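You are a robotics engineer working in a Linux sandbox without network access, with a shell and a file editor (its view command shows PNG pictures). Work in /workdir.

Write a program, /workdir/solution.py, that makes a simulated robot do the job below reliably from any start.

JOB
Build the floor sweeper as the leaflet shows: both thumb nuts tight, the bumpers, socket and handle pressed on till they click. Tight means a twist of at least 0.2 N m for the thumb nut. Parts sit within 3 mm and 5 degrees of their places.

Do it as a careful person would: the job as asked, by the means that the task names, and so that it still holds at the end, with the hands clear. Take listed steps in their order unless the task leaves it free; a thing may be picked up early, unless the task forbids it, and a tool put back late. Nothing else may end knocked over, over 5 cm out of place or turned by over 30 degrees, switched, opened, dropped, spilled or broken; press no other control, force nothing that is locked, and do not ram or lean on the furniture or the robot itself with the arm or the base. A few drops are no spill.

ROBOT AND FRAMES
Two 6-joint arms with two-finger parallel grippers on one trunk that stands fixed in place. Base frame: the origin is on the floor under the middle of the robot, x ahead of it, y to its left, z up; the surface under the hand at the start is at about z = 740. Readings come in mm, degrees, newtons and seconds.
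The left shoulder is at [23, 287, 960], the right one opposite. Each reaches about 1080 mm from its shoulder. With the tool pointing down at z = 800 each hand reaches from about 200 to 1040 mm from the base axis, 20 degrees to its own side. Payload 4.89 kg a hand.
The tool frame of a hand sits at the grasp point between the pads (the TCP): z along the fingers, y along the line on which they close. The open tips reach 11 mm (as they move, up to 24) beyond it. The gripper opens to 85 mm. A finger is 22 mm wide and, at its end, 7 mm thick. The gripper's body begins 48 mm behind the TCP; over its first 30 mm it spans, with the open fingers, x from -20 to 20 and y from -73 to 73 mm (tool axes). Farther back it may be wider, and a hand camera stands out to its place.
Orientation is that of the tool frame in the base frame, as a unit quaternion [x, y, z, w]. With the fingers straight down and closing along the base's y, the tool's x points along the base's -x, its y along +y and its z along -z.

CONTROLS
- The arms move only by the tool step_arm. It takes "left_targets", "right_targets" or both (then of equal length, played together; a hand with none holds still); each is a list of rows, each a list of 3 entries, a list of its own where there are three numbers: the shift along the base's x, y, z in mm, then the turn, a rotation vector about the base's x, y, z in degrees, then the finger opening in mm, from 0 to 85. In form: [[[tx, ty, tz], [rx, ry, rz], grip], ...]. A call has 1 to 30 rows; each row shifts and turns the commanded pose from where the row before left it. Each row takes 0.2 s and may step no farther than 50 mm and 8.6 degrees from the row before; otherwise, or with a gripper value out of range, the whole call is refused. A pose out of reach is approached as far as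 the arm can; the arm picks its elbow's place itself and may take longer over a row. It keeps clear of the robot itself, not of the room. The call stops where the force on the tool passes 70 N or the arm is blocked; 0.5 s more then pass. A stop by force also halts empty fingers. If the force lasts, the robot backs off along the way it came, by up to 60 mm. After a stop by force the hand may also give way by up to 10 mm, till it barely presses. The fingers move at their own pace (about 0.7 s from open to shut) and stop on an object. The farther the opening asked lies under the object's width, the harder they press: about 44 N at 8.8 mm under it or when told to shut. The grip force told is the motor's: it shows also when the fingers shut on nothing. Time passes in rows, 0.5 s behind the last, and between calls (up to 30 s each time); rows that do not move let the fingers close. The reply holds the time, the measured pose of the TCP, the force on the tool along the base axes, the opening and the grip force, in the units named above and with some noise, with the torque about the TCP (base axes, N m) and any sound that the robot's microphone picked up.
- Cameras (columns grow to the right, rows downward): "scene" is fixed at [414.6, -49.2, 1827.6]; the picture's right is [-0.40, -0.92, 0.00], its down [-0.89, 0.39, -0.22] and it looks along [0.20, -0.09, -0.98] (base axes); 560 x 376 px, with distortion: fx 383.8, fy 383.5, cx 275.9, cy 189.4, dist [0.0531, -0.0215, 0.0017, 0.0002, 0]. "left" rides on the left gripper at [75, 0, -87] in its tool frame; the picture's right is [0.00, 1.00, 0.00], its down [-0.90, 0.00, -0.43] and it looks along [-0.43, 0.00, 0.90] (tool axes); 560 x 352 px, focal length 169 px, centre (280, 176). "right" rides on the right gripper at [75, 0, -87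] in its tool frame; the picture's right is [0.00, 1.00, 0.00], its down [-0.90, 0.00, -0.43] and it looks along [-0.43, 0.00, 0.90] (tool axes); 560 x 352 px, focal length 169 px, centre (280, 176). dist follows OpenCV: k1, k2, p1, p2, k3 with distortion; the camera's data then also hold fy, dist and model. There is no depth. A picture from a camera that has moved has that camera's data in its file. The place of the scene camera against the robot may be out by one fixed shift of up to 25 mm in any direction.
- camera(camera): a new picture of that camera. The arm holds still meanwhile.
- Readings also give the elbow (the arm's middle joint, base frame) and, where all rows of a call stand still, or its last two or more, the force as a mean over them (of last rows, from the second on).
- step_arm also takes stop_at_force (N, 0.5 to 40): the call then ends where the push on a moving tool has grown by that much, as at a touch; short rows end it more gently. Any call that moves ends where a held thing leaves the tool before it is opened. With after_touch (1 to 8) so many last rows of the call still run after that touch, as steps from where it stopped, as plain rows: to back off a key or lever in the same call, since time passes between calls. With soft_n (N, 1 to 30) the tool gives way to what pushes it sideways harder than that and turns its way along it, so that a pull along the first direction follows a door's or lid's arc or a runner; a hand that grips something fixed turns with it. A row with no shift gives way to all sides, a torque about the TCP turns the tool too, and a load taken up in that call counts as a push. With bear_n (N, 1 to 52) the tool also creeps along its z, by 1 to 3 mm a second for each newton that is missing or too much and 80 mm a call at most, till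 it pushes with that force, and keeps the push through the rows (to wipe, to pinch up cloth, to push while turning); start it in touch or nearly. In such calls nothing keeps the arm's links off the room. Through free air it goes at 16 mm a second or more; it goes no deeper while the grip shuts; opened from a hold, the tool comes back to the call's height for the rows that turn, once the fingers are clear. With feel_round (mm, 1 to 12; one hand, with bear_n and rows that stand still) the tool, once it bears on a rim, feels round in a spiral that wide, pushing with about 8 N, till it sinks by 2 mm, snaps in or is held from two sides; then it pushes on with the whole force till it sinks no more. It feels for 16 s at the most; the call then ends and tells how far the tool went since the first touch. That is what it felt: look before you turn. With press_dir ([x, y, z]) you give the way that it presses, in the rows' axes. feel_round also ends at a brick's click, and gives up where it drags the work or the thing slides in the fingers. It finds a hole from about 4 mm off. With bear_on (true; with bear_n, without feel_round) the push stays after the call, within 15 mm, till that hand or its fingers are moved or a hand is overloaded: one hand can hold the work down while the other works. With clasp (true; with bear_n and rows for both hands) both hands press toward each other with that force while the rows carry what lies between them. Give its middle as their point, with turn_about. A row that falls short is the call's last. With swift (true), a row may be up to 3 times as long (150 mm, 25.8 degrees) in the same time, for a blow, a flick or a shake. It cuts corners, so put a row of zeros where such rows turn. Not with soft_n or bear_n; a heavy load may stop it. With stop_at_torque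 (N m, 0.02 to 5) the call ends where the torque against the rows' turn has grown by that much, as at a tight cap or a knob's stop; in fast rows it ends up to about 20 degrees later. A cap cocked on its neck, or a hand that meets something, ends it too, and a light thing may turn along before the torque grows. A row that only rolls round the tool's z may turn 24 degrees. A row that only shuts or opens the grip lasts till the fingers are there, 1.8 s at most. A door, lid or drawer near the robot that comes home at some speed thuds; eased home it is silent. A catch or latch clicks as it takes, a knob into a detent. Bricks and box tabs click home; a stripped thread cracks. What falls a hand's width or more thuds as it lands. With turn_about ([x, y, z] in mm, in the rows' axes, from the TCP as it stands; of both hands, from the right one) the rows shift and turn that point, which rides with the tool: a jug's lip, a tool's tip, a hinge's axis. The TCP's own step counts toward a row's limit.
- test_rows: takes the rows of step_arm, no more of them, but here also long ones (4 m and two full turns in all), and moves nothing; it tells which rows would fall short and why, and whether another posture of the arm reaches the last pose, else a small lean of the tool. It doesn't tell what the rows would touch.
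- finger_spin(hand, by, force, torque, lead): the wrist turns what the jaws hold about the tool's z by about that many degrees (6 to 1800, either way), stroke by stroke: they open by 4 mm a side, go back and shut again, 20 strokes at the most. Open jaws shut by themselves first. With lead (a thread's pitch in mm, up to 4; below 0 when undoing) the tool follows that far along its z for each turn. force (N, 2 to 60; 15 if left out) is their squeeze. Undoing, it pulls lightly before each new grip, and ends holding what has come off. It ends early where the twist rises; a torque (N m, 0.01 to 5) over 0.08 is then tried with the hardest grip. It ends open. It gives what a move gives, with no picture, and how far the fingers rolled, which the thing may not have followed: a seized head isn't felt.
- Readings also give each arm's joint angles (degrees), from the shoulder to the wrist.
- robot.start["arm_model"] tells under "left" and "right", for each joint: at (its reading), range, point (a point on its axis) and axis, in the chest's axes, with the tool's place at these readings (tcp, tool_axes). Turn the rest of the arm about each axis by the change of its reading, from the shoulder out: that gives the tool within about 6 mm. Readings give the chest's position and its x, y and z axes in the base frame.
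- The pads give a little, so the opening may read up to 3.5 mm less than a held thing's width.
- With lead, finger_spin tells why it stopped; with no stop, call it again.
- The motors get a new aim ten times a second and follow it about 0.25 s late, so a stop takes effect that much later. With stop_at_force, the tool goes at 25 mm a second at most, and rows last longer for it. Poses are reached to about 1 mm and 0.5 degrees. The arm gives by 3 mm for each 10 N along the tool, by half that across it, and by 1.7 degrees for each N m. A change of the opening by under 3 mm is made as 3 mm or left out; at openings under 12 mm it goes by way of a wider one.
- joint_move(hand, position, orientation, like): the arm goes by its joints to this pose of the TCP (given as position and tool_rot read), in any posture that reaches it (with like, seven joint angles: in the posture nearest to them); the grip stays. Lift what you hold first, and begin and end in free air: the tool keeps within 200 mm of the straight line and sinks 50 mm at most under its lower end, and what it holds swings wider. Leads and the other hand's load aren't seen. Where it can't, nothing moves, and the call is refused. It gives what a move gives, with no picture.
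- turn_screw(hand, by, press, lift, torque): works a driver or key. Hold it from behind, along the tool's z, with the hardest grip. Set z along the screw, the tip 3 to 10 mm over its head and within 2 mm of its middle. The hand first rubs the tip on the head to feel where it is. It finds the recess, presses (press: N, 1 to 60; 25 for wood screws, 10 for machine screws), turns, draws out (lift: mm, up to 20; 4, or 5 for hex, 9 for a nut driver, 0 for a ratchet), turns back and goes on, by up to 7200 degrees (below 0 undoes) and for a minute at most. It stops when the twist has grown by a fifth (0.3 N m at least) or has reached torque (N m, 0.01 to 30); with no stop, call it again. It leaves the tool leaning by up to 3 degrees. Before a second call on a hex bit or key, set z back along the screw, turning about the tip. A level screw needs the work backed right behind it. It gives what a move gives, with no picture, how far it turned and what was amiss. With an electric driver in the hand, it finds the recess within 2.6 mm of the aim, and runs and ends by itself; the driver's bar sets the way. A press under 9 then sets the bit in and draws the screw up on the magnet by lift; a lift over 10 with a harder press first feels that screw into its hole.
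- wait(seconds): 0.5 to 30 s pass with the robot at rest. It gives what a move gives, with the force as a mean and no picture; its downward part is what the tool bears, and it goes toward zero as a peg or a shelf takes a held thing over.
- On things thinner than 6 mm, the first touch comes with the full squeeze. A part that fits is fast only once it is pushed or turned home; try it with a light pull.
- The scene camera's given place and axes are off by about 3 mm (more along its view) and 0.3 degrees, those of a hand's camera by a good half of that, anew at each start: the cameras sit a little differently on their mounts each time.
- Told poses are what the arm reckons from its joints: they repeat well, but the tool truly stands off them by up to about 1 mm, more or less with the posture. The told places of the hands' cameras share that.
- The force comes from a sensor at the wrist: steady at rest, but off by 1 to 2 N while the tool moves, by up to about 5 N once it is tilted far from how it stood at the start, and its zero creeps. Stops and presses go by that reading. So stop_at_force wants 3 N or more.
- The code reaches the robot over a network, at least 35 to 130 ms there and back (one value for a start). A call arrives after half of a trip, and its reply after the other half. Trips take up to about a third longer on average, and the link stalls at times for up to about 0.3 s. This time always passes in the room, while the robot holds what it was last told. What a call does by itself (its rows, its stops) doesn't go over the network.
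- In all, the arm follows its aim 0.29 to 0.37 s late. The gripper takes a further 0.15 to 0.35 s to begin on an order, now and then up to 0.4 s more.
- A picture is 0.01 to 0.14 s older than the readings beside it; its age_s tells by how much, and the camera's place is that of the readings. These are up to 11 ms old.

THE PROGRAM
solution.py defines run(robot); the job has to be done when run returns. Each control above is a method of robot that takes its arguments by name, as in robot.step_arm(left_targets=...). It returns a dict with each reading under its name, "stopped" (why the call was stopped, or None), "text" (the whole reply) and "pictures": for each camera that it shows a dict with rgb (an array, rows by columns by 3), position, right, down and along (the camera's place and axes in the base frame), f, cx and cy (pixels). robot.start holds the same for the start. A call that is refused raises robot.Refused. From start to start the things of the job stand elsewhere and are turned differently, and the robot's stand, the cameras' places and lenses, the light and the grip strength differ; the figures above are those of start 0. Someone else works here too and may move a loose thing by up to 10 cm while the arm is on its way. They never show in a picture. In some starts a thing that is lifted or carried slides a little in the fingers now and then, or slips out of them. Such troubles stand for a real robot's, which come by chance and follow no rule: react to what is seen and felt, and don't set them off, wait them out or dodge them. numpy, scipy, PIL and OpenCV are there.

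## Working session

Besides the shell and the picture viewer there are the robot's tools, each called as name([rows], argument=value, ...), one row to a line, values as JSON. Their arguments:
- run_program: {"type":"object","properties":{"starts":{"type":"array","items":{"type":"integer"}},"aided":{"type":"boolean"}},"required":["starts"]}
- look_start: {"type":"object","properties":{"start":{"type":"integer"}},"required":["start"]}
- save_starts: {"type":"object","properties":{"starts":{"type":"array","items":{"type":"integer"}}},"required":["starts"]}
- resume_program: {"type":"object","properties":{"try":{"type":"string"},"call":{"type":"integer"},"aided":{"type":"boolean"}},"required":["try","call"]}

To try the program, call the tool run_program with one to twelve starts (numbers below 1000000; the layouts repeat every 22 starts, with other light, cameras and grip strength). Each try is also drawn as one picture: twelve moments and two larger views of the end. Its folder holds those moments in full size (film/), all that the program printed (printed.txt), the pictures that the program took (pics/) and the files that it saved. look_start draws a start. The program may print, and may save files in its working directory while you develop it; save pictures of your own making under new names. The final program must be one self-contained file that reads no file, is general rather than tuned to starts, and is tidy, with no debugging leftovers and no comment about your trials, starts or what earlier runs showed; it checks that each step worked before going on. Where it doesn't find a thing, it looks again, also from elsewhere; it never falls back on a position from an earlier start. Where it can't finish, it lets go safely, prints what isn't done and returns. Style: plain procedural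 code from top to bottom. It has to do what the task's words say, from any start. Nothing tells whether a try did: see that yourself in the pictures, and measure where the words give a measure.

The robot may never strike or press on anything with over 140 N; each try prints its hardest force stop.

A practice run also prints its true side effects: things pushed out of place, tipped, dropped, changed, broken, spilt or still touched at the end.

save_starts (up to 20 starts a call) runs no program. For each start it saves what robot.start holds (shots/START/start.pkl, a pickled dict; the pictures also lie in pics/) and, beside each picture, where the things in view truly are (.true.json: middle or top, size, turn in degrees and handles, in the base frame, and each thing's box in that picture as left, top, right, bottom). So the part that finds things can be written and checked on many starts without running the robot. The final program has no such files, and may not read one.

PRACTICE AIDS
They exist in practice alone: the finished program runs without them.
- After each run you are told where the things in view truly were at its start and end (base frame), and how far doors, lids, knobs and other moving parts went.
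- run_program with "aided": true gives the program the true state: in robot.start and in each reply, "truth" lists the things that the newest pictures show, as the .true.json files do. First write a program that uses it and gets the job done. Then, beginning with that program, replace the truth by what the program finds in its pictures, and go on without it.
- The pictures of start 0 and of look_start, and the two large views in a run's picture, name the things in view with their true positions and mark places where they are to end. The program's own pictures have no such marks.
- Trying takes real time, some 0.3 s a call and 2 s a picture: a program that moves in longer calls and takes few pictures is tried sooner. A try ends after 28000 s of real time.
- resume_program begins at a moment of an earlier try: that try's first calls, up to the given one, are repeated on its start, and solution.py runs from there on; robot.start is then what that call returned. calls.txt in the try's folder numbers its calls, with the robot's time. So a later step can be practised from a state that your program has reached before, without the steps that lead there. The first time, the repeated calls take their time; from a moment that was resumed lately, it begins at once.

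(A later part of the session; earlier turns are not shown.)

run_program(starts=[120,121,122,123,124,125,126,127,128,129,130,131], aided=true)

```text
start 120: the program ran to its end; ended at 1787 s after 635 calls; force stops 0; side effects: none; picture: runs/023_start120/film.png
truly, at the start (base frame, mm): sweeper chassis middle [552.0, 87.0, 768.0], turned -122.0 degrees; brush roller middle [561.0, -144.0, 766.0], turned -51.0 degrees; drive wheel middle [749.0, -76.0, 754.0], turned 119.0 degrees; drive wheel middle [929.0, -216.0, 754.0], turned 159.0 degrees; drive wheel middle [787.0, -183.0, 766.0], turned -121.0 degrees; drive wheel middle [769.0, -317.0, 754.0], turned -125.0 degrees; brush comb middle [643.0, -188.0, 761.0], turned -89.0 degrees; dust pan middle [744.0, 342.0, 756.0], turned -98.0 degrees; brush comb middle [690.0, -187.0, 761.0], turned -89.0 degrees; dust pan middle [836.0, 296.0, 756.0], turned 93.0 degrees; sweeper cover middle [555.0, 408.0, 757.0], turned -144.0 degrees; thumb nut middle [933.0, 318.0, 747.0], turned 16.0 degrees; corner bumper middle [797.0, 136.0, 755.0], turned 11.0 degrees; thumb nut middle [717.0, 43.0, 747.0], turned -136.0 degrees; corner bumper middle [726.0, 95.0, 747.0], turned 161.0 degrees; handle socket middle [838.0, -53.0, 754.0], turned 42.0 degrees
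truly, at the end (base frame, mm): sweeper chassis middle [553.0, 87.0, 768.0], turned -123.0 degrees; drive wheel middle [541.0, -5.0, 759.0], turned -123.0 degrees; sweeper cover middle [555.0, 87.0, 783.0], turned -123.0 degrees; thumb nut middle [506.0, 15.0, 790.0], turned 27.0 degrees; corner bumper middle [436.0, 24.0, 757.0], turned 131.0 degrees; thumb nut middle [599.0, 158.0, 790.0], turned -133.0 degrees; corner bumper middle [562.0, 219.0, 757.0], turned -131.0 degrees; handle socket middle [555.0, 87.0, 806.0], turned -12.0 degrees; telescopic handle middle [555.0, 87.0, 912.0], turned -62.0 degrees; lane divider middle [635.0, -554.0, 773.0], turned -90.0 degrees; lane divider middle [635.0, -508.0, 773.0], turned -90.0 degrees; lane divider middle [635.0, -462.0, 773.0], turned -90.0 degrees; lane divider middle [635.0, -416.0, 773.0], turned -90.0 degrees
wheel: the fingers met something on the way to the wheel
The sweeper is built.
calls 635 clock 1786.8 real 3275 cpu 186

start 121: the program ran to its end; ended at 1888 s after 696 calls; force stops 0; side effects: none; picture: runs/023_start121/film.png
truly, at the start (base frame, mm): sweeper chassis middle [579.0, -45.0, 768.0], turned 91.0 degrees; brush roller middle [451.0, -297.0, 762.0], turned -26.0 degrees; drive wheel middle [861.0, -421.0, 754.0], turned 168.0 degrees; drive wheel middle [527.0, -402.0, 754.0], turned 23.0 degrees; drive wheel middle [727.0, -195.0, 754.0], turned -117.0 degrees; drive wheel middle [813.0, -318.0, 754.0], turned 37.0 degrees; brush comb middle [595.0, -295.0, 761.0], turned -90.0 degrees; dust pan middle [744.0, 266.0, 756.0], turned 56.0 degrees; brush comb middle [642.0, -295.0, 761.0], turned -90.0 degrees; dust pan middle [729.0, 140.0, 756.0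], turned 3.0 degrees; sweeper cover middle [506.0, 215.0, 757.0], turned -163.0 degrees; thumb nut middle [398.0, -55.0, 747.0], turned 83.0 degrees; corner bumper middle [449.0, 17.0, 747.0], turned 78.0 degrees; thumb nut middle [691.0, -422.0, 747.0], turned 88.0 degrees; corner bumper middle [780.0, 30.0, 747.0], turned 93.0 degrees; handle socket middle [730.0, -87.0, 760.0], turned -168.0 degrees
truly, at the end (base frame, mm): sweeper chassis middle [581.0, -47.0, 768.0], turned 91.0 degrees; sweeper cover middle [582.0, -48.0, 783.0], turned 91.0 degrees; thumb nut middle [582.0, -132.0, 790.0], turned 72.0 degrees; corner bumper middle [644.0, 70.0, 757.0], turned 16.0 degrees; thumb nut middle [580.0, 39.0, 790.0], turned 73.0 degrees; corner bumper middle [646.0, -162.0, 757.0], turned 15.0 degrees; handle socket middle [582.0, -48.0, 806.0], turned -138.0 degrees; telescopic handle middle [582.0, -48.0, 912.0], turned -54.0 degrees; lane divider middle [585.0, -562.0, 773.0], turned -90.0 degrees; lane divider middle [585.0, -516.0, 773.0], turned -90.0 degrees; lane divider middle [585.0, -608.0, 773.0], turned -90.0 degrees; lane divider middle [585.0, -654.0, 773.0], turned -90.0 degrees; dishcloth middle [594.0, 661.0, 759.0], its own corners [[551.0, 693.0, 741.0], [542.0, 595.0, 741.0], [687.0, 579.0, 741.0], [679.0, 777.0, 743.0]], 29% lying open; divider holder middle [635.0, -585.0, 752.0], turned -90.0 degrees; display header middle [740.0, -585.0, 810.0], turned -90.0 degrees
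roller: the roller is no longer in the fingers
cover: the cover is no longer in the fingers
The sweeper is built.
calls 696 clock 1888.5 real 3460 cpu 208

start 122: the program ran to its end; ended at 1853 s after 675 calls; force stops 0; side effects: none; picture: runs/023_start122/film.png
truly, at the start (base frame, mm): sweeper chassis middle [529.0, -28.0, 768.0], turned -3.0 degrees; brush roller middle [414.0, -397.0, 758.0], turned -115.0 degrees; drive wheel middle [412.0, -265.0, 754.0], turned 0.0 degrees; drive wheel middle [734.0, -483.0, 754.0], turned -102.0 degrees; drive wheel middle [652.0, -396.0, 766.0], turned 125.0 degrees; drive wheel middle [692.0, -454.0, 754.0], turned 147.0 degrees; brush comb middle [548.0, -334.0, 761.0], turned -87.0 degrees; dust pan middle [741.0, 205.0, 756.0], turned -88.0 degrees; brush comb middle [595.0, -332.0, 761.0], turned -87.0 degrees; dust pan middle [892.0, 242.0, 756.0], turned -153.0 degrees; sweeper cover middle [495.0, 184.0, 757.0], turned 178.0 degrees; thumb nut middle [620.0, -184.0, 747.0], turned -131.0 degrees; corner bumper middle [713.0, -178.0, 747.0], turned 120.0 degrees; thumb nut middle [723.0, 32.0, 747.0], turned -60.0 degrees; corner bumper middle [778.0, -7.0, 755.0], turned 92.0 degrees; handle socket middle [947.0, -356.0, 752.0], turned -143.0 degrees
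truly, at the end (base frame, mm): sweeper chassis middle [526.0, -29.0, 768.0], turned -4.0 degrees; sweeper cover middle [528.0, -30.0, 783.0], turned 176.0 degrees; thumb nut middle [612.0, -34.0, 790.0], turned -124.0 degrees; corner bumper middle [638.0, -100.0, 757.0], turned 103.0 degrees; thumb nut middle [441.0, -24.0, 790.0], turned -166.0 degrees; corner bumper middle [407.0, -86.0, 757.0], turned 76.0 degrees; handle socket middle [528.0, -30.0, 806.0], turned -129.0 degrees; telescopic handle middle [528.0, -30.0, 912.0], turned -49.0 degrees; lane divider middle [635.0, -566.0, 773.0], turned -90.0 degrees; lane divider middle [635.0, -612.0, 773.0], turned -90.0 degrees; lane divider middle [635.0, -658.0, 773.0], turned -90.0 degrees; dishcloth middle [644.0, 611.0, 759.0], its own corners [[601.0, 643.0, 741.0], [592.0, 545.0, 741.0], [737.0, 529.0, 741.0], [730.0, 727.0, 743.0]], 29% lying open; lane divider middle [635.0, -704.0, 773.0], turned -90.0 degrees
pan: the pan is no longer in the fingers
The sweeper is built.
calls 675 clock 1852.5 real 3330 cpu 191

start 123: the program ran to its end; ended at 1774 s after 680 calls; force stops 0; side effects: none; picture: runs/023_start123/film.png
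truly, at the start (base frame, mm): sweeper chassis middle [552.0, 65.0, 768.0], turned 71.0 degrees; brush roller middle [487.0, -173.0, 764.0], turned 12.0 degrees; drive wheel middle [836.0, -206.0, 754.0], turned 13.0 degrees; drive wheel middle [694.0, -336.0, 754.0], turned 70.0 degrees; drive wheel middle [852.0, -316.0, 754.0], turned 23.0 degrees; drive wheel middle [753.0, -81.0, 754.0], turned -124.0 degrees; brush comb middle [595.0, -195.0, 761.0], turned -90.0 degrees; dust pan middle [694.0, 349.0, 756.0], turned 98.0 degrees; brush comb middle [642.0, -195.0, 761.0], turned -90.0 degrees; dust pan middle [779.0, 329.0, 756.0], turned -97.0 degrees; sweeper cover middle [518.0, 353.0, 757.0], turned -48.0 degrees; thumb nut middle [698.0, 244.0, 747.0], turned 63.0 degrees; corner bumper middle [788.0, 202.0, 747.0], turned 74.0 degrees; thumb nut middle [737.0, 19.0, 755.0], turned -90.0 degrees; corner bumper middle [790.0, -41.0, 747.0], turned 0.0 degrees; handle socket middle [699.0, -70.0, 752.0], turned 179.0 degrees
truly, at the end (base frame, mm): sweeper chassis middle [554.0, 66.0, 768.0], turned 70.0 degrees; sweeper cover middle [555.0, 67.0, 783.0], turned -110.0 degrees; thumb nut middle [583.0, 147.0, 790.0], turned 25.0 degrees; corner bumper middle [653.0, 154.0, 757.0], turned 154.0 degrees; thumb nut middle [525.0, -14.0, 790.0], turned -145.0 degrees; corner bumper middle [575.0, -64.0, 757.0], turned 57.0 degrees; handle socket middle [555.0, 67.0, 806.0], turned -26.0 degrees; telescopic handle middle [555.0, 67.0, 912.0], turned -49.0 degrees; lane divider middle [585.0, -554.0, 773.0], turned -90.0 degrees; lane divider middle [585.0, -508.0, 773.0], turned -90.0 degrees; lane divider middle [585.0, -462.0, 773.0], turned -90.0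 degrees; lane divider middle [585.0, -416.0, 773.0], turned -90.0 degrees; divider holder middle [635.0, -485.0, 752.0], turned -90.0 degrees; dishcloth middle [594.0, 761.0, 759.0], its own corners [[551.0, 793.0, 741.0], [542.0, 695.0, 741.0], [686.0, 679.0, 741.0], [679.0, 877.0, 743.0]], 29% lying open; display base middle [605.0, -740.0, 753.0], turned -90.0 degrees; display header middle [740.0, -485.0, 810.0], turned -90.0 degrees
The sweeper is built.
calls 680 clock 1774.1 real 3385 cpu 194

start 124: the program ran to its end; ended at 1742 s after 652 calls; force stops 0; side effects: none; picture: runs/023_start124/film.png
truly, at the start (base frame, mm): sweeper chassis middle [517.0, 93.0, 768.0], turned 94.0 degrees; brush roller middle [535.0, -195.0, 769.0], turned -90.0 degrees; drive wheel middle [434.0, -236.0, 754.0], turned -14.0 degrees; drive wheel middle [774.0, -304.0, 754.0], turned -101.0 degrees; drive wheel middle [841.0, -265.0, 754.0], turned -130.0 degrees; drive wheel middle [554.0, -294.0, 758.0], turned 74.0 degrees; brush comb middle [595.0, -195.0, 761.0], turned -90.0 degrees; dust pan middle [728.0, 331.0, 756.0], turned 90.0 degrees; brush comb middle [642.0, -195.0, 761.0], turned -90.0 degrees; dust pan middle [833.0, 407.0, 756.0], turned -39.0 degrees; sweeper cover middle [562.0, 334.0, 757.0], turned -9.0 degrees; thumb nut middle [669.0, 155.0, 747.0], turned 28.0 degrees; corner bumper middle [784.0, 141.0, 753.0], turned -42.0 degrees; thumb nut middle [669.0, 67.0, 747.0], turned -74.0 degrees; corner bumper middle [728.0, -59.0, 753.0], turned -165.0 degrees; handle socket middle [771.0, 223.0, 752.0], turned -158.0 degrees
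truly, at the end (base frame, mm): sweeper chassis middle [520.0, 97.0, 768.0], turned 94.0 degrees; sweeper cover middle [521.0, 96.0, 783.0], turned -86.0 degrees; thumb nut middle [513.0, 182.0, 790.0], turned -21.0 degrees; corner bumper middle [575.0, 217.0, 757.0], turned -126.0 degrees; thumb nut middle [526.0, 11.0, 790.0], turned -82.0 degrees; corner bumper middle [592.0, -14.0, 757.0], turned 107.0 degrees; handle socket middle [521.0, 96.0, 806.0], turned 60.0 degrees; telescopic handle middle [521.0, 96.0, 912.0], turned -52.0 degrees; lane divider middle [585.0, -554.0, 773.0], turned -90.0 degrees; lane divider middle [585.0, -508.0, 773.0], turned -90.0 degrees; lane divider middle [585.0, -462.0, 773.0], turned -90.0 degrees; lane divider middle [585.0, -416.0, 773.0], turned -90.0 degrees; divider holder middle [635.0, -485.0, 752.0], turned -90.0 degrees; dishcloth middle [594.0, 761.0, 759.0], its own corners [[551.0, 793.0, 741.0], [542.0, 695.0, 741.0], [687.0, 679.0, 741.0], [680.0, 877.0, 743.0]], 29% lying open; display base middle [605.0, -740.0, 753.0], turned -90.0 degrees; display header middle [740.0, -485.0, 810.0], turned -90.0 degrees
The sweeper is built.
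calls 652 clock 1741.7 real 3245 cpu 194

start 125: the program ran to its end; ended at 1699 s after 629 calls; force stops 0; side effects: none; picture: runs/023_start125/film.png
truly, at the start (base frame, mm): sweeper chassis middle [695.0, 10.0, 768.0], turned -90.0 degrees; brush roller middle [527.0, -251.0, 758.0], turned 172.0 degrees; drive wheel middle [837.0, -365.0, 754.0], turned -176.0 degrees; drive wheel middle [930.0, -322.0, 754.0], turned 116.0 degrees; drive wheel middle [844.0, -169.0, 769.0], turned -85.0 degrees; drive wheel middle [923.0, -261.0, 754.0], turned 32.0 degrees; brush comb middle [682.0, -238.0, 761.0], turned -85.0 degrees; dust pan middle [512.0, 86.0, 756.0], turned -75.0 degrees; brush comb middle [729.0, -234.0, 761.0], turned -85.0 degrees; dust pan middle [930.0, 305.0, 756.0], turned -34.0 degrees; sweeper cover middle [715.0, 307.0, 757.0], turned 6.0 degrees; thumb nut middle [855.0, 155.0, 751.0], turned 11.0 degrees; corner bumper middle [535.0, -15.0, 747.0], turned 177.0 degrees; thumb nut middle [871.0, 1.0, 755.0], turned 160.0 degrees; corner bumper middle [865.0, 94.0, 755.0], turned 1.0 degrees; handle socket middle [728.0, 178.0, 752.0], turned 49.0 degrees
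truly, at the end (base frame, mm): sweeper chassis middle [694.0, 10.0, 768.0], turned -90.0 degrees; sweeper cover middle [696.0, 9.0, 783.0], turned -90.0 degrees; thumb nut middle [695.0, 95.0, 790.0], turned -106.0 degrees; corner bumper middle [630.0, -106.0, 757.0], turned -124.0 degrees; thumb nut middle [694.0, -76.0, 790.0], turned 94.0 degrees; corner bumper middle [631.0, 126.0, 757.0], turned -139.0 degrees; handle socket middle [696.0, 9.0, 806.0], turned 144.0 degrees; telescopic handle middle [696.0, 9.0, 912.0], turned -77.0 degrees; lane divider middle [685.0, -558.0, 773.0], turned -90.0 degrees; lane divider middle [685.0, -604.0, 773.0], turned -90.0 degrees; lane divider middle [685.0, -512.0, 773.0], turned -90.0 degrees; lane divider middle [685.0, -466.0, 773.0], turned -90.0 degrees
The sweeper is built.
calls 629 clock 1698.6 real 3113 cpu 183

start 126: the program ran to its end; ended at 1792 s after 654 calls; force stops 0; side effects: none; picture: runs/023_start126/film.png
truly, at the start (base frame, mm): sweeper chassis middle [650.0, 67.0, 768.0], turned -90.0 degrees; brush roller middle [557.0, -260.0, 766.0], turned 70.0 degrees; drive wheel middle [742.0, -86.0, 754.0], turned 3.0 degrees; drive wheel middle [515.0, -81.0, 754.0], turned -143.0 degrees; drive wheel middle [834.0, -315.0, 754.0], turned 177.0 degrees; drive wheel middle [872.0, -284.0, 754.0], turned -81.0 degrees; brush comb middle [645.0, -195.0, 761.0], turned -90.0 degrees; dust pan middle [764.0, 359.0, 756.0], turned -91.0 degrees; brush comb middle [692.0, -195.0, 761.0], turned -90.0 degrees; dust pan middle [833.0, 353.0, 756.0], turned -94.0 degrees; sweeper cover middle [577.0, 388.0, 757.0], turned -118.0 degrees; thumb nut middle [529.0, -2.0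, 747.0], turned 108.0 degrees; corner bumper middle [836.0, 56.0, 747.0], turned 1.0 degrees; thumb nut middle [740.0, -344.0, 747.0], turned -131.0 degrees; corner bumper middle [827.0, -27.0, 751.0], turned -68.0 degrees; handle socket middle [739.0, 12.0, 752.0], turned -177.0 degrees
truly, at the end (base frame, mm): sweeper chassis middle [651.0, 64.0, 768.0], turned -91.0 degrees; sweeper cover middle [653.0, 65.0, 783.0], turned -91.0 degrees; thumb nut middle [652.0, 150.0, 790.0], turned 111.0 degrees; corner bumper middle [588.0, 181.0, 757.0], turned -82.0 degrees; thumb nut middle [650.0, -21.0, 790.0], turned -156.0 degrees; corner bumper middle [586.0, -51.0, 757.0], turned -13.0 degrees; handle socket middle [653.0, 65.0, 806.0], turned -149.0 degrees; telescopic handle middle [653.0, 65.0, 912.0], turned -67.0 degrees; lane divider middle [635.0, -554.0, 773.0], turned -90.0 degrees; lane divider middle [635.0, -508.0, 773.0], turned -90.0 degrees; lane divider middle [635.0, -462.0, 773.0], turned -90.0 degrees; lane divider middle [635.0, -416.0, 773.0], turned -90.0 degrees
The sweeper is built.
calls 654 clock 1791.9 real 3212 cpu 202

start 127: the program ran to its end; ended at 1724 s after 637 calls; force stops 0; side effects: none; picture: runs/023_start127/film.png
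truly, at the start (base frame, mm): sweeper chassis middle [641.0, -55.0, 768.0], turned -90.0 degrees; brush roller middle [507.0, -331.0, 763.0], turned 35.0 degrees; drive wheel middle [881.0, -363.0, 754.0], turned 74.0 degrees; drive wheel middle [820.0, -463.0, 754.0], turned -147.0 degrees; drive wheel middle [536.0, -60.0, 754.0], turned 146.0 degrees; drive wheel middle [775.0, -295.0, 766.0], turned 30.0 degrees; brush comb middle [636.0, -310.0, 761.0], turned -85.0 degrees; dust pan middle [756.0, 237.0, 756.0], turned -97.0 degrees; brush comb middle [683.0, -306.0, 761.0], turned -85.0 degrees; dust pan middle [822.0, 232.0, 756.0], turned -88.0 degrees; sweeper cover middle [579.0, 291.0, 757.0], turned -123.0 degrees; thumb nut middle [774.0, 42.0, 755.0], turned -77.0 degrees; corner bumper middle [895.0, 259.0, 747.0], turned 44.0 degrees; thumb nut middle [468.0, -202.0, 747.0], turned -118.0 degrees; corner bumper middle [788.0, -116.0, 755.0], turned -94.0 degrees; handle socket middle [513.0, 83.0, 752.0], turned 78.0 degrees
truly, at the end (base frame, mm): sweeper chassis middle [642.0, -54.0, 768.0], turned -90.0 degrees; sweeper cover middle [643.0, -53.0, 783.0], turned -89.0 degrees; thumb nut middle [642.0, 32.0, 790.0], turned -118.0 degrees; corner bumper middle [578.0, 62.0, 757.0], turned -44.0 degrees; thumb nut middle [643.0, -139.0, 790.0], turned -118.0 degrees; corner bumper middle [579.0, -170.0, 757.0], turned -15.0 degrees; handle socket middle [643.0, -53.0, 806.0], turned 139.0 degrees; telescopic handle middle [643.0, -53.0, 912.0], turned -55.0 degrees; lane divider middle [635.0, -562.0, 773.0], turned -90.0 degrees; lane divider middle [635.0, -516.0, 773.0], turned -90.0 degrees; lane divider middle [635.0, -608.0, 773.0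], turned -90.0 degrees; lane divider middle [635.0, -654.0, 773.0], turned -90.0 degrees; dishcloth middle [644.0, 661.0, 759.0], its own corners [[601.0, 693.0, 741.0], [592.0, 595.0, 741.0], [737.0, 579.0, 741.0], [729.0, 777.0, 743.0]], 29% lying open
The sweeper is built.
calls 637 clock 1724.3 real 3255 cpu 187

start 128: the program ran to its end; ended at 1873 s after 707 calls; force stops 0; side effects: none; picture: runs/023_start128/film.png
truly, at the start (base frame, mm): sweeper chassis middle [586.0, 54.0, 768.0], turned -175.0 degrees; brush roller middle [545.0, -161.0, 758.0], turned 82.0 degrees; drive wheel middle [609.0, -325.0, 754.0], turned 35.0 degrees; drive wheel middle [952.0, -312.0, 754.0], turned 27.0 degrees; drive wheel middle [653.0, -174.0, 766.0], turned -175.0 degrees; drive wheel middle [745.0, -340.0, 754.0], turned 53.0 degrees; brush comb middle [695.0, -201.0, 761.0], turned -90.0 degrees; dust pan middle [801.0, 311.0, 756.0], turned -73.0 degrees; brush comb middle [742.0, -201.0, 761.0], turned -90.0 degrees; dust pan middle [876.0, 366.0, 756.0], turned 91.0 degrees; sweeper cover middle [611.0, 299.0, 757.0], turned 28.0 degrees; thumb nut middle [951.0, 325.0, 747.0], turned -136.0 degrees; corner bumper middle [820.0, 165.0, 755.0], turned -180.0 degrees; thumb nut middle [830.0, 13.0, 755.0], turned -73.0 degrees; corner bumper middle [752.0, 43.0, 747.0], turned -142.0 degrees; handle socket middle [887.0, 197.0, 752.0], turned -179.0 degrees
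truly, at the end (base frame, mm): sweeper chassis middle [587.0, 56.0, 768.0], turned -174.0 degrees; sweeper cover middle [588.0, 55.0, 783.0], turned 6.0 degrees; thumb nut middle [502.0, 47.0, 790.0], turned 152.0 degrees; corner bumper middle [465.0, 108.0, 757.0], turned -113.0 degrees; thumb nut middle [672.0, 65.0, 790.0], turned -37.0 degrees; corner bumper middle [696.0, 131.0, 757.0], turned -124.0 degrees; handle socket middle [588.0, 55.0, 806.0], turned 72.0 degrees; telescopic handle middle [588.0, 55.0, 912.0], turned -62.0 degrees; lane divider middle [685.0, -554.0, 773.0], turned -90.0 degrees; lane divider middle [685.0, -508.0, 773.0], turned -90.0 degrees; lane divider middle [685.0, -462.0, 773.0], turned -90.0 degrees
comb: the comb does not sit in its place
pan: the pan is no longer in the fingers
The sweeper is built.
calls 707 clock 1873.4 real 3256 cpu 206

start 129: the program ran to its end; ended at 3400 s after 1329 calls; force stops 0; side effects: none; picture: runs/023_start129/film.png
truly, at the start (base frame, mm): sweeper chassis middle [645.0, 60.0, 768.0], turned -90.0 degrees; brush roller middle [450.0, -146.0, 763.0], turned 142.0 degrees; drive wheel middle [771.0, -296.0, 758.0], turned 154.0 degrees; drive wheel middle [517.0, -49.0, 754.0], turned -31.0 degrees; drive wheel middle [743.0, -157.0, 769.0], turned -97.0 degrees; drive wheel middle [671.0, -251.0, 766.0], turned -155.0 degrees; brush comb middle [571.0, -193.0, 761.0], turned -97.0 degrees; dust pan middle [772.0, 342.0, 756.0], turned -71.0 degrees; brush comb middle [618.0, -198.0, 761.0], turned -97.0 degrees; dust pan middle [878.0, 352.0, 756.0], turned 108.0 degrees; sweeper cover middle [596.0, 316.0, 757.0], turned 24.0 degrees; thumb nut middle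 [764.0, 219.0, 747.0], turned -77.0 degrees; corner bumper middle [823.0, 107.0, 755.0], turned -104.0 degrees; thumb nut middle [818.0, 28.0, 755.0], turned 46.0 degrees; corner bumper middle [509.0, 106.0, 747.0], turned -33.0 degrees; handle socket middle [747.0, 19.0, 752.0], turned 91.0 degrees
truly, at the end (base frame, mm): sweeper chassis middle [645.0, 60.0, 768.0], turned -90.0 degrees; brush roller middle [645.0, 60.0, 759.0], turned -90.0 degrees; drive wheel middle [96.0, 199.0, 60.0], turned -156.0 degrees; drive wheel middle [605.0, -23.0, 759.0], turned -90.0 degrees; drive wheel middle [685.0, 145.0, 759.0], turned -89.0 degrees; drive wheel middle [685.0, -24.0, 759.0], turned -90.0 degrees; brush comb middle [571.0, -193.0, 761.0], turned -97.0 degrees; dust pan middle [772.0, 342.0, 756.0], turned -71.0 degrees; brush comb middle [618.0, -199.0, 761.0], turned -97.0 degrees; dust pan middle [878.0, 352.0, 756.0], turned 108.0 degrees; sweeper cover middle [596.0, 316.0, 757.0], turned 24.0 degrees; thumb nut middle [764.0, 219.0, 747.0], turned -77.0 degrees; corner bumper middle [823.0, 107.0, 755.0], turned -104.0 degrees; thumb nut middle [818.0, 28.0, 755.0], turned 46.0 degrees; corner bumper middle [509.0, 106.0, 747.0], turned -33.0 degrees; handle socket middle [747.0, 19.0, 752.0], turned 91.0 degrees
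wheel: the wheel is no longer in the fingers
wheel: no wheel was found
wheel: no wheel was found
wheel: no wheel was found
wheel: no wheel was found
wheel: no wheel was found
wheel: no wheel was found
wheel: no wheel was found
wheel: no wheel was found
wheel: no wheel was found
Not built in: wheel, comb, comb, pan, pan, cover, nut, nut, bumper, bumper, socket, handle.
calls 1329 clock 3400.3 real 4455 cpu 682

start 130: the program ran to its end; ended at 1833 s after 653 calls; force stops 0; side effects: none; picture: runs/023_start130/film.png
truly, at the start (base frame, mm): sweeper chassis middle [483.0, 83.0, 768.0], turned 49.0 degrees; brush roller middle [509.0, -244.0, 758.0], turned -64.0 degrees; drive wheel middle [858.0, -322.0, 754.0], turned 158.0 degrees; drive wheel middle [738.0, -269.0, 766.0], turned -37.0 degrees; drive wheel middle [920.0, -256.0, 754.0], turned 62.0 degrees; drive wheel middle [645.0, -303.0, 754.0], turned -151.0 degrees; brush comb middle [645.0, -195.0, 761.0], turned -90.0 degrees; dust pan middle [692.0, 317.0, 756.0], turned -81.0 degrees; brush comb middle [692.0, -195.0, 761.0], turned -90.0 degrees; dust pan middle [896.0, 379.0, 756.0], turned -95.0 degrees; sweeper cover middle [523.0, 368.0, 757.0], turned 75.0 degrees; thumb nut middle [659.0, 111.0, 747.0], turned 93.0 degrees; corner bumper middle [835.0, 187.0, 747.0], turned 94.0 degrees; thumb nut middle [751.0, 33.0, 752.0], turned -114.0 degrees; corner bumper middle [508.0, -111.0, 747.0], turned 26.0 degrees; handle socket middle [881.0, -187.0, 752.0], turned -160.0 degrees
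truly, at the end (base frame, mm): sweeper chassis middle [482.0, 80.0, 768.0], turned 49.0 degrees; sweeper cover middle [484.0, 80.0, 783.0], turned 49.0 degrees; thumb nut middle [538.0, 145.0, 790.0], turned 42.0 degrees; corner bumper middle [606.0, 126.0, 757.0], turned -27.0 degrees; thumb nut middle [427.0, 15.0, 790.0], turned -84.0 degrees; corner bumper middle [456.0, -50.0, 757.0], turned 57.0 degrees; handle socket middle [484.0, 80.0, 806.0], turned -122.0 degrees; telescopic handle middle [484.0, 80.0, 912.0], turned -57.0 degrees; lane divider middle [635.0, -554.0, 773.0], turned -90.0 degrees; lane divider middle [635.0, -508.0, 773.0], turned -90.0 degrees; lane divider middle [635.0, -462.0, 773.0], turned -90.0 degrees; lane divider middle [635.0, -416.0, 773.0], turned -90.0 degrees
The sweeper is built.
calls 653 clock 1832.8 real 3179 cpu 192

start 131: the program ran to its end; ended at 1845 s after 687 calls; force stops 0; side effects: none; picture: runs/023_start131/film.png
truly, at the start (base frame, mm): sweeper chassis middle [494.0, 17.0, 768.0], turned 10.0 degrees; brush roller middle [566.0, -235.0, 762.0], turned -53.0 degrees; drive wheel middle [915.0, -236.0, 754.0], turned 17.0 degrees; drive wheel middle [910.0, -276.0, 754.0], turned -170.0 degrees; drive wheel middle [758.0, -34.0, 754.0], turned 123.0 degrees; drive wheel middle [797.0, -346.0, 754.0], turned 54.0 degrees; brush comb middle [695.0, -195.0, 761.0], turned -90.0 degrees; dust pan middle [798.0, 398.0, 756.0], turned 78.0 degrees; brush comb middle [742.0, -195.0, 761.0], turned -90.0 degrees; dust pan middle [953.0, 366.0, 756.0], turned 38.0 degrees; sweeper cover middle [549.0, 313.0, 757.0], turned -5.0 degrees; thumb nut middle [664.0, 71.0, 747.0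], turned 13.0 degrees; corner bumper middle [751.0, 273.0, 747.0], turned 15.0 degrees; thumb nut middle [756.0, 200.0, 747.0], turned 40.0 degrees; corner bumper middle [697.0, 120.0, 747.0], turned -109.0 degrees; handle socket middle [866.0, 241.0, 752.0], turned 107.0 degrees
truly, at the end (base frame, mm): sweeper chassis middle [496.0, 18.0, 768.0], turned 9.0 degrees; sweeper cover middle [498.0, 17.0, 783.0], turned 9.0 degrees; thumb nut middle [581.0, 32.0, 790.0], turned 7.0 degrees; corner bumper middle [392.0, -63.0, 757.0], turned 23.0 degrees; thumb nut middle [412.0, 5.0, 790.0], turned -45.0 degrees; corner bumper middle [621.0, -27.0, 757.0], turned -92.0 degrees; handle socket middle [498.0, 17.0, 806.0], turned 64.0 degrees; telescopic handle middle [498.0, 17.0, 912.0], turned -63.0 degrees; lane divider middle [685.0, -554.0, 773.0], turned -90.0 degrees; lane divider middle [685.0, -508.0, 773.0], turned -90.0 degrees; lane divider middle [685.0, -462.0, 773.0], turned -90.0 degrees
wheel: the wheel had to be drawn into the open first
wheel: the wheel had to be drawn into the open first
The sweeper is built.
calls 687 clock 1845.4 real 3291 cpu 243
```

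```bash
cd /workdir && grep -n "TROUBLE" runs/023_start129/log.txt | head -3; ./lg 023_start129 0 400 | head -90 | cut -c1-200 | tail -50
```

```text
406:[209 534s] TROUBLE wheel the wheel is no longer in the fingers
764:[348 875s] TROUBLE wheel no wheel was found
1114:[473 1160s] TROUBLE wheel no wheel was found
[114 311s] hold wheel [-1.07 0.1 -0.4 -0. 0. 0. ] 0.47 0.83 0 True
[114 311s] placing left 0.82 2.00
[117 322s] hold wheel [ 0.04 -0.03 0.17 0. -0. -0. ] 0.90 0.93 0 True
[117 322s] follow chassis [ 1.31 0.6 -0.19 0. -0. -0.26] 0.82
[121 334s] hold wheel [-0.11 0.04 -0.03 -0. 0. 0. ] 0.67 0.68 0 False
[121 334s] follow chassis [-0.39 -0.01 -0.28 -0. 0. -0.01] 0.85
[125 340s] lowered wheel [0. 0.] [-0.46 -0.18 2.39 0.13 0.34 0.06] 2 [-0.8 -0.6 0.6]
[129 347s] touch wheel -1.10 [ 0. 0. -1.]
[130 348s] STATE wheel
[136 368s] refind wheel [ 671.61 -251.16 766.87] [0.9 0.42 0.13] (0.76 0.76) moved 1.59
[139 385s] take wheel [ 0. 0.07 -0.07 -0.01 -0.01 0.03] 0.66
[147 395s] hold wheel [-0.36 0.04 0.23 -0. -0. 0. ] 0.71 0.76 0 True
[147 395s] placing right 0.86 2.00
[149 400s] hold wheel [-0.08 0.09 0.26 -0. -0. 0. ] 0.73 0.78 0 True
[149 400s] follow chassis [-0.15 -1.25 -0.05 -0. 0. 0.07] 0.85
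[152 404s] hold wheel [ 0.07 -0.01 0.19 0. 0. -0. ] 0.66 0.67 0 False
[152 404s] follow chassis [-0.28 0.32 -0.27 -0. 0. -0.04] 0.83
[156 410s] lowered wheel [0. 0.] [-0.11 0.61 2.96 0.23 0.23 -0.21] 2 [3. 0.6 1.8]
[160 417s] touch wheel -0.25 [ 0. 0. -1.]
[161 419s] STATE wheel
[166 430s] refind wheel [ 742.55 -158.18 767.12] [-0.12 -0.99 -0. ] (0.69 0.71) moved 1.44
[168 441s] take wheel [ 0.36 0.14 0.04 -0.01 -0.01 0.01] 0.41
[176 451s] hold wheel [-0.95 0.06 -0.39 -0. 0. 0. ] 0.37 0.77 0 True
[176 451s] placing right 0.97 2.00
[178 456s] hold wheel [ 0. 0.19 0.21 -0. 0. 0.01] 0.76 0.83 0 True
[178 456s] follow chassis [ 0.78 0.09 0.18 -0. 0. 0.08] 0.84
[181 460s] hold wheel [ 0.01 0. 0.04 -0. -0. 0. ] 0.62 0.62 0 False
[181 460s] follow chassis [ 0.08 -0.02 0.12 -0. 0. -0.03] 0.77
[185 466s] lowered wheel [0. 0.] [0.06 0.8 2.4 0.26 0.23 0.08] 2 [ 2.6 -0.1 1.1]
[189 473s] touch wheel -0.15 [ 0. 0. -1.]
[190 474s] STATE wheel
[195 487s] refind wheel [ 771.04 -296.69 757.78] [ 0.73 -0.4 0.56] (0.85 0.85) moved 1.97
[198 503s] take wheel [-0.27 -0.13 -0.02 0.06 0.11 -0. ] 0.93
[206 513s] hold wheel [-0.04 0.29 -0.03 0.32 -0.4 0.32] 0.80 0.90 0 True
[206 513s] placing right inf None
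[206 513s] handover 31 [492.03 -27.21 858.55] [-0.42 0.89 -0.19] [ 0.07 -0.87 -0.48]
[209 534s] TROUBLE wheel the wheel is no longer in the fingers
[214 548s] refind wheel [470.5 -27.75 762.48] [ 0.38 -0.91 0.16] (0.00 0.00) moved 23.36
[218 553s] follow chassis [-0.53 0.49 0. -0. -0. 0.02] 0.81
[218 553s] refind wheel [593.05 -25.15 762.91] [ 0.26 0.94 -0.2 ] (0.32 0.32) moved 19.18
[243 609s] follow chassis [-0.46 -0.6 -0.35 -0. -0. -0.15] 0.85
[249 643s] refind wheel [1046.87 479.32 754.7 ] [0. 0. 1.] (0.07 0.11) moved 11.64
[249 643s] NO ROUTE left [986.29 410.82 838.28] [ 986.5 411. 1100. ] (18.06 -136.75)
[343 832s] follow chassis [ 1.07 0.85 -0.08 0. -0. 0.08] 0.80
[348 875s] refind wheel [1063.34 465.93 735.92] [ 0.99 -0.12 -0.1 ] (0.10 0.10) moved 9.16
[348 875s] TROUBLE wheel no wheel was found
[348 875s] NO ROUTE left [981.73 473.58 821.8 ] [ 981.2 474.1 1100. ] (19.00 -157.31)
[371 922s] follow chassis [-0.97 -0.79 -0.19 -0. -0. -0.15] 0.84
[378 961s] refind wheel [1059.77 568.97 744.37] [ 1. -0.02 0.08] (0.06 0.06) moved 12.35
[378 961s] NO ROUTE left [991.85 539.35 821.57] [ 990.9 539.5 1100. ] (30.00 -109.87)
```

```bash
cd /workdir && cat src/40_arms.py
```

```text
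# ---------------------------------------------------------------- the arms

ROBOT = {"clicked": False}
ARMS = {hand: {"side": side, "held": None} for hand, side in zip(HANDS, (1, -1))}
DOWN = np.diag([-1.0, 1.0, -1.0])
CAMERA = np.array([75.0, 0.0, -87.0])
UPPER_ARM, FOREARM, WRIST_ASIDE, WRIST_LINK, WRIST_TO_TCP = 425.0, 392.2, 134.0, 100.0, 242.1
HAND_BALLS = np.array([[84, 0, -101, 31], [50, 0, -120, 22], [0, 0, -105, 41], [0, 0, -145, 43],
                       [0, 0, -190, 45], [0, 0, -242, 50], [0, 0, -275, 48]], float)
ROLL_LIMIT = 168
SETBACKS = (RuntimeError, ValueError, IndexError)


def other(hand):
    return HANDS[1 - HANDS.index(hand)]


def require(condition, trouble):
    if not condition:
        raise RuntimeError(trouble)


def call(control, **arguments):
    try:
        return getattr(ROBOT["link"], control)(**arguments)
    except ROBOT["link"].Refused as refusal:
        raise RuntimeError(f"a call was refused: {refusal}") from refusal


def take_readings(reply):
    ROBOT["clicked"] |= any(sound in str(reply.get("heard")) for sound in ("click", "snap"))
    for hand, arm in ARMS.items():
        arm["tool"] = pose(reply[f"{hand}_position"], Rotation.from_quat(reply[f"{hand}_tool_rot"]).as_matrix())
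        arm["gap"] = float(np.clip(reply[f"{hand}_finger_gap"], 0, 85))
        arm["force"] = np.array(reply[f"{hand}_force"], float)
        if "aim" not in arm or np.any(np.greater(apart(arm["aim"], arm["tool"]), (1.3, 0.6))):
            arm["aim"] = arm["tool"]
    for hand, arm in ARMS.items():
        if arm["held"]:
            arm["held"]["pose"] = arm["tool"] @ arm["hold"]
            if arm["gap"] < arm["width"] / 3:
                give_up_hold(hand)
    return reply


def give_up_hold(hand):
    """Notes that the fingers are empty; the part is expected on the bench under them."""
    thing, ARMS[hand]["held"] = ARMS[hand]["held"], None
    spot = middle_of(thing)
    thing["pose"] = shifted(thing["pose"], Z * (ROOM["bench"] + support_height(spot) + 12 - spot[2]))
    thing["astray"] = True
    raise RuntimeError(f"the {thing['kind']} is no longer in the fingers")


def wrist_axes(hand, places, alongs):
    """The wrist point, the normal of the arm's plane and the direction of the wrist link."""
    arm = ARMS[hand]
    wrist = places - WRIST_TO_TCP * alongs
    out = wrist - arm["base"]
    swing = np.arctan2(out[:, 1], out[:, 0]) + arm["side"] * np.arcsin(
        WRIST_ASIDE / np.maximum(np.hypot(out[:, 0], out[:, 1]), WRIST_ASIDE))
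    normal = np.column_stack([-np.sin(swing), np.cos(swing), np.zeros(len(swing))])
    return wrist, normal, np.cross(alongs, normal)


def roll_of(hand, tools):
    link = wrist_axes(hand, tools[:, :3, 3], tools[:, :3, 2])[2]
    return np.degrees(np.arctan2(-np.sum(link * tools[:, :3, 1], axis=1), -np.sum(link * tools[:, :3, 0], axis=1)))


def posture(hand, tools):
    """For each tool pose, how much reach the arm has to spare, and balls (x, y, z, radius) that cover it."""
    arm = ARMS[hand]
    wrist, normal, link = wrist_axes(hand, tools[:, :3, 3], tools[:, :3, 2])
    knuckle, inward = wrist - WRIST_LINK * unit(link), -arm["side"] * normal
    end = knuckle - (WRIST_ASIDE - 7) * inward
    span = np.linalg.norm(end - arm["base"], axis=1, keepdims=True)
    line = (end - arm["base"]) / span
    ahead = np.minimum((span ** 2 + UPPER_ARM ** 2 - FOREARM ** 2) / (2 * span), UPPER_ARM)
    elbow = arm["base"] + ahead * line + np.sqrt(UPPER_ARM ** 2 - ahead ** 2) * np.cross(line, normal)
    centres = [tools[:, :3, :3] @ ball[:3] + tools[:, :3, 3] for ball in HAND_BALLS]
    centres += [wrist + (knuckle - wrist) * k for k in (0.38, 0.7, 1, 1.25)]
    centres += [knuckle + (end - knuckle) * k for k in (0.3, 0.6, 1.2)]
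    forearm = [end + (elbow - end) * k / 6 for k in range(7)]
    centres += forearm + [elbow + 131 * inward + (arm["base"] - elbow) * k / 5 for k in range(6)]
    radii = np.concatenate([HAND_BALLS[:, 3], [48] * 7, [55] * 7, [75] * 6])
    balls = np.dstack([np.stack(centres, axis=1), np.tile(radii, (len(tools), 1))])
    folded = np.linalg.norm(balls[:, :3, None, :3] - balls[:, None, -13:, :3], axis=3).min(axis=(1, 2)) < 115
    awkward = folded | (span[:, 0] < 230) | (np.linalg.norm(link, axis=1) < 0.35)
    awkward |= (np.abs(roll_of(hand, tools)) > ROLL_LIMIT) | (tools[:, 2, 2] > -0.15)
    return np.where(awkward, -100.0, UPPER_ARM + FOREARM - 12 - span[:, 0]), balls


def between(hand, start, goal, fractions):
    """Tool poses on a straight line; the wrist rolls the way round that its range allows."""
    fractions = np.asarray(fractions, float)[:, None]
    tools = np.tile(np.eye(4), (len(fractions), 1, 1))
    tools[:, :3, 3] = start[:3, 3] + fractions * (goal[:3, 3] - start[:3, 3])
    lean = turn_of(turn_onto(start[:3, 2], goal[:3, 2]))
    tools[:, :3, 2] = Rotation.from_rotvec(fractions * lean, degrees=True).apply(start[:3, 2].copy())
    first, last = np.radians(roll_of(hand, np.array([start, goal])))
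    roll = first + fractions * (last - first)
    link = unit(wrist_axes(hand, tools[:, :3, 3], tools[:, :3, 2])[2])
    tools[:, :3, 0] = np.sin(roll) * np.cross(tools[:, :3, 2], link) - np.cos(roll) * link
    tools[:, :3, 1] = np.cross(tools[:, :3, 2], tools[:, :3, 0])
    if abs(last - first) < 1 and apart(start, goal)[1] < 30:
        turns = Rotation.from_rotvec(fractions * offset_of(goal, start)[3:], degrees=True)
        tools[:, :3, :3] = turns.as_matrix() @ start[:3, :3]
    return tools


def way_length(hand, start, goal):
    """The length of a move in mm, a degree of turn counting as 6."""
    tools = between(hand, start, goal, np.linspace(0, 1, 13))
    return 12 * max(max(far, 6 * turned) for far, turned in map(apart, tools[:-1], tools[1:]))


def room_around(points, but=(), limit=90):
    """The distance of each point from the bench and all that stands on it, up to a limit."""
    flat = points.reshape(-1, 3)
    room = np.minimum(flat[:, 2] - ROOM["bench"], limit)
    if ROOM["clutter"] is not None:
        cells = (flat - [*MAP_CORNER, ROOM["bench"]]) / VOXEL
        room = np.minimum(room, ndimage.map_coordinates(ROOM["clutter"], cells.T, order=1, mode="nearest"))
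    squares = np.sum(flat * flat, axis=1)
    for shape, place in bodies(*but, *(arm["held"] for arm in ARMS.values())):
        middle = apply(place, shape["middle"])
        near = np.flatnonzero(squares - 2 * (flat @ middle) + middle @ middle < (shape["radius"] + limit) ** 2)
        local = apply(inverse(place), flat[near])
        beyond = np.linalg.norm(np.maximum(np.abs(local - shape["middle"]) - shape["half"], 0), axis=1)
        close = beyond < room[near]
        if close.any():
            exact = distance_to(shape, local[close])
            room[near[close]] = np.minimum(room[near[close]], np.maximum(exact, np.where(exact > 0, beyond[close], exact)))
    return room.reshape(points.shape[:-1])


def carried(tools, points):
    return np.einsum("nij,kj->nki", tools[:, :3, :3], points) + tools[:, None, :3, 3]


def room_between_hands(tools, gap, there_gap):
    """The room between two hands, for poses of the one in the tool frame of the other."""
    mine, theirs = fingers_model(round(gap)), fingers_model(round(there_gap))
    tips = mine["hull"][mine["hull"][:, 2] > tip_of(gap) - 22]
    points = carried(tools, np.vstack([mine["corners"], tips[::3]]))
    back = carried(inverse(tools), theirs["corners"])
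    balls, radii = carried(tools, HAND_BALLS[:4, :3]), HAND_BALLS[:4, 3]
    return np.min([distance_to(theirs, points.reshape(-1, 3)).reshape(len(tools), -1).min(axis=1),
                   np.min(np.linalg.norm(points[:, :, None] - HAND_BALLS[:4, :3], axis=3) - radii, axis=(1, 2)) - 5,
                   np.min(np.linalg.norm(back[:, :, None] - HAND_BALLS[:4, :3], axis=3) - radii, axis=(1, 2)) - 5,
                   np.min(np.linalg.norm(balls[:, :, None] - HAND_BALLS[:4, :3], axis=3) - radii - radii[:, None],
                          axis=(1, 2)) - 12], axis=0)


def room_between(hand, tools, gap, there, there_gap):
    """For each tool pose, the room between this arm and the other one, with its tool there."""
    balls, theirs = posture(hand, tools)[1], posture(other(hand), there[None])[1][0]
    far = np.linalg.norm(balls[:, :, None, :3] - theirs[:, :3], axis=3) - balls[:, :, None, 3] - theirs[:, 3]
    room = np.min([far.min(axis=(1, 2)) - 12,
                   np.min(np.linalg.norm(balls[:, 4:, :3] - there[:3, 3], axis=2) - balls[:, 4:, 3], axis=1) - 70,
                   np.min(np.linalg.norm(theirs[4:, :3] - tools[:, None, :3, 3], axis=2) - theirs[4:, 3], axis=1) - 70],
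                  axis=0)
    return np.minimum(room, room_between_hands(inverse(there) @ tools, gap, there_gap)) if room.min() < 220 else room


def arm_room(hand, tools, but=()):
    """For each tool pose, the least room round the arm and the gripper's body; below zero when out of reach."""
    spare, balls = posture(hand, tools)
    room, balls = spare - 100, balls[spare >= 0, :-6]
    room[spare >= 0] = np.min(room_around(balls[..., :3], but) - balls[..., 3], axis=1)
    return room


def clearance(hand, tools, gap, but=(), fine=False, laden=False, alone=False):
    """For each tool pose, the least room round the fingers and the arm; below zero also when out of reach."""
    arm, twin = ARMS[hand], ARMS[other(hand)]
    room = arm_room(hand, tools, but) - (0 if fine else 4)
    if room.min() < -100:
        return np.minimum(room, -50)
    fingers = fingers_model(round(gap))
    points = [fingers["corners"], fingers["hull"][::9]]
    if fine:
        points.append(fingers["hull"][fingers["hull"][:, 2] > tip_of(gap) - 22])
    if laden and arm["held"]:
        points.append(apply(arm["hold"], arm["held"]["shape"]["hull"][::3]))
    room = np.minimum(room, room_around(carried(tools, np.vstack(points)), but, 10 if fine else 30).min(axis=1))
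    return room if alone else np.minimum(room, room_between(hand, tools, gap, twin["tool"], twin["gap"]))


def send(hand, tools, grip=None, **options):
    """Steps through tool poses, and gives the last reply."""
    arm = ARMS[hand]
    arm["grip"] = arm["grip"] if grip is None else float(np.clip(grip, 0, 85))
    for begin in range(0, len(tools), 30):
        require(not begin or np.all(np.less(apart(arm["tool"], tools[begin - 1]), (12, 4))), "the arm fell short")
        batch = list(tools[begin:begin + 30])
        steps = [offset_of(to, since) for since, to in zip([tools[begin - 1] if begin else arm["aim"]] + batch, batch)]
        rows = [[step[:3].tolist(), step[3:].tolist(), arm["grip"]] for step in steps]
        arm["aim"] = batch[-1]
        reply = take_readings(call("step_arm", **{f"{hand}_targets": rows}, **options))
        if reply["stopped"]:
            break
    return reply


def glide(hand, goals, grip=None):
    """Moves along straight legs, easing into and out of each one."""
    tools, start = [], ARMS[hand]["aim"]
    for goal in goals:
        steps = np.linspace(0, 1, 3 + int(way_length(hand, start, goal) / 30))[1:]
        tools.extend(between(hand, start, goal, steps ** 2 * (3 - 2 * steps)))
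        start = goal
    stopped = send(hand, tools, grip)["stopped"]
    require(not stopped, f"a move was stopped: {stopped}")


def feel(hand, goal, force, step=5.0):
    """Moves slowly and stops at a touch; tells whether the way was free."""
    start = ARMS[hand]["aim"]
    steps = np.linspace(0, 1, 2 + int(way_length(hand, start, goal) / step))[1:]
    return send(hand, between(hand, start, goal, steps), stop_at_force=force)["stopped"] is None


def settle(hand, goal):
    """Moves to a near pose and trims what the joints' friction leaves over."""
    arm = ARMS[hand]
    glide(hand, [goal])
    for _ in range(2):
        error = offset_of(arm["tool"], goal)
        if np.linalg.norm(error[:3]) < 0.5 and np.linalg.norm(error[3:]) < 0.25:
            break
        arm["aim"] = nudged(goal, error * (1 if np.linalg.norm(error[:3]) > 1.3 else 0.5))
        send(hand, [goal] * 2)


def set_fingers(hand, opening):
    send(hand, [ARMS[hand]["aim"]] * 3, opening)


def lift(hand, height):
    glide(hand, [shifted(ARMS[hand]["aim"], Z * height)])


def bear_down(hand, force, **options):
    send(hand, [ARMS[hand]["aim"]] * 4, bear_n=force, press_dir=[0, 0, -1], **options)


def backed(tool, distance):
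    return shifted(tool, -distance * tool[:3, 2])


def raised(hand, tool, height):
    """A pose lifted till the fingers and their load are that high, and drawn in as far as the reach demands."""
    arm = ARMS[hand]
    low = tool[2, 3] - 25
    if arm["held"]:
        low = min(low, apply(tool @ arm["hold"], arm["held"]["shape"]["corners"])[:, 2].min())
    tool = shifted(tool, Z * max(0, ROOM["bench"] + height - low))
    spare = posture(hand, tool[None])[0][0]
    return shifted(tool, unit((tool[:3, 3] - arm["base"]) * [1, 1, 0]) * min(0, 1.3 * spare - 3) * (spare != -100))


def leg_is_free(hand, a, b, gaps, ends, wanted):
    """Whether a straight leg has the room wanted; near the (pose, room) ends of the whole way it needs less."""
    tools, need = between(hand, a, b, np.linspace(0, 1, 2 + int(way_length(hand, a, b) / wanted / 0.7))[1:]), wanted
    for end, room in ends:
        gone = np.linalg.norm(tools[:, :3, 3] - end[:3, 3], axis=1)
        need = np.minimum(need, max(room, -5) - 2 + np.maximum(0, gone - 40) * wanted / 150)
    return all(np.all(clearance(hand, tools, gap, laden=True) >= need) for gap in gaps)


def route(hand, goal, gap):
    """Corners of a free way to a pose, or None: over the top if that is free, else grown from both its ends."""
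    start, gaps = ARMS[hand]["aim"], {round(gap), round(ARMS[hand]["gap"])}
    ends = [(end, min(clearance(hand, end[None], g, laden=True)[0] for g in gaps)) for end in (start, goal)]
    for height in [0] * (apart(start, goal)[0] < 90) + [70, 110, 170, 250, 330]:
        corners = [start, raised(hand, start, height), raised(hand, goal, height), goal]
        if all(leg_is_free(hand, a, b, gaps, ends, 24) for a, b in zip(corners, corners[1:])):
            log("route", hand, 0, height)
            return [b for a, b in zip(corners, corners[1:]) if b is goal or max(apart(a, b)) > 0.5]
    ways = ([[start]], [[goal]])
    for attempt in range(1200 * (ends[1][1] > -7)):
        side = int(len(ways[1]) < len(ways[0]))
        way, size = ways[side][RANDOM.integers(len(ways[side]))], RANDOM.uniform(0.1, 1)
        corner = nudged(way[-1], size * RANDOM.normal([-40, 0, 40, 0, 0, 0], [80, 80, 40, 12, 12, 30]))
        corner, wanted = raised(hand, corner, RANDOM.uniform(0, 330) * size), max(6.0, 18 - attempt / 30)
        if corner[2, 3] < ROOM["bench"] + 500 and leg_is_free(hand, way[-1], corner, gaps, ends, wanted):
            ways[side].append(way + [corner])
            forth, back = ways[0][-1], ways[1][-1]
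            if leg_is_free(hand, forth[-1], back[-1], gaps, ends, wanted):
                log("route", hand, attempt + 1, len(forth), len(back))
                return forth[1:] + back[::-1]
    log("NO ROUTE", hand, start[:3, 3], goal[:3, 3], [room for _, room in ends])
    return None


def travel(hand, goal, grip=None):
    """Goes to a pose by a free way; tells whether it got there."""
    arm = ARMS[hand]
    corners = route(hand, goal, arm["gap"] if grip is None else grip)
    if corners is None and grip is not None and arm["gap"] > grip + 5:
        set_fingers(hand, grip)
        corners = route(hand, goal, grip)
    if corners is None:
        return False
    glide(hand, corners, grip)
    if 1.3 < apart(arm["tool"], goal)[0] < 12:
        glide(hand, [goal])
    return apart(arm["tool"], goal)[0] < 3


def parked(hand):
    return pose([400, ARMS[hand]["side"] * 560, ROOM["bench"] + 350], DOWN)


def park(hand):
    return apart(ARMS[hand]["tool"], parked(hand))[0] < 70 or travel(hand, parked(hand))


def snap(hand):
    picture = call("camera", camera=hand)["pictures"][hand]
    return make_view(picture, hand, ARMS[hand]["tool"], ARMS[hand]["gap"])


def connect(robot):
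    ROBOT["link"] = robot
    take_readings(robot.start)
    for hand, arm in ARMS.items():
        arm["base"] = np.add(robot.start["chest position"], robot.start["arm_model"][hand]["point"][0])
        arm["grip"] = 85.0
        MOUNT[hand] = np.eye(4)
```

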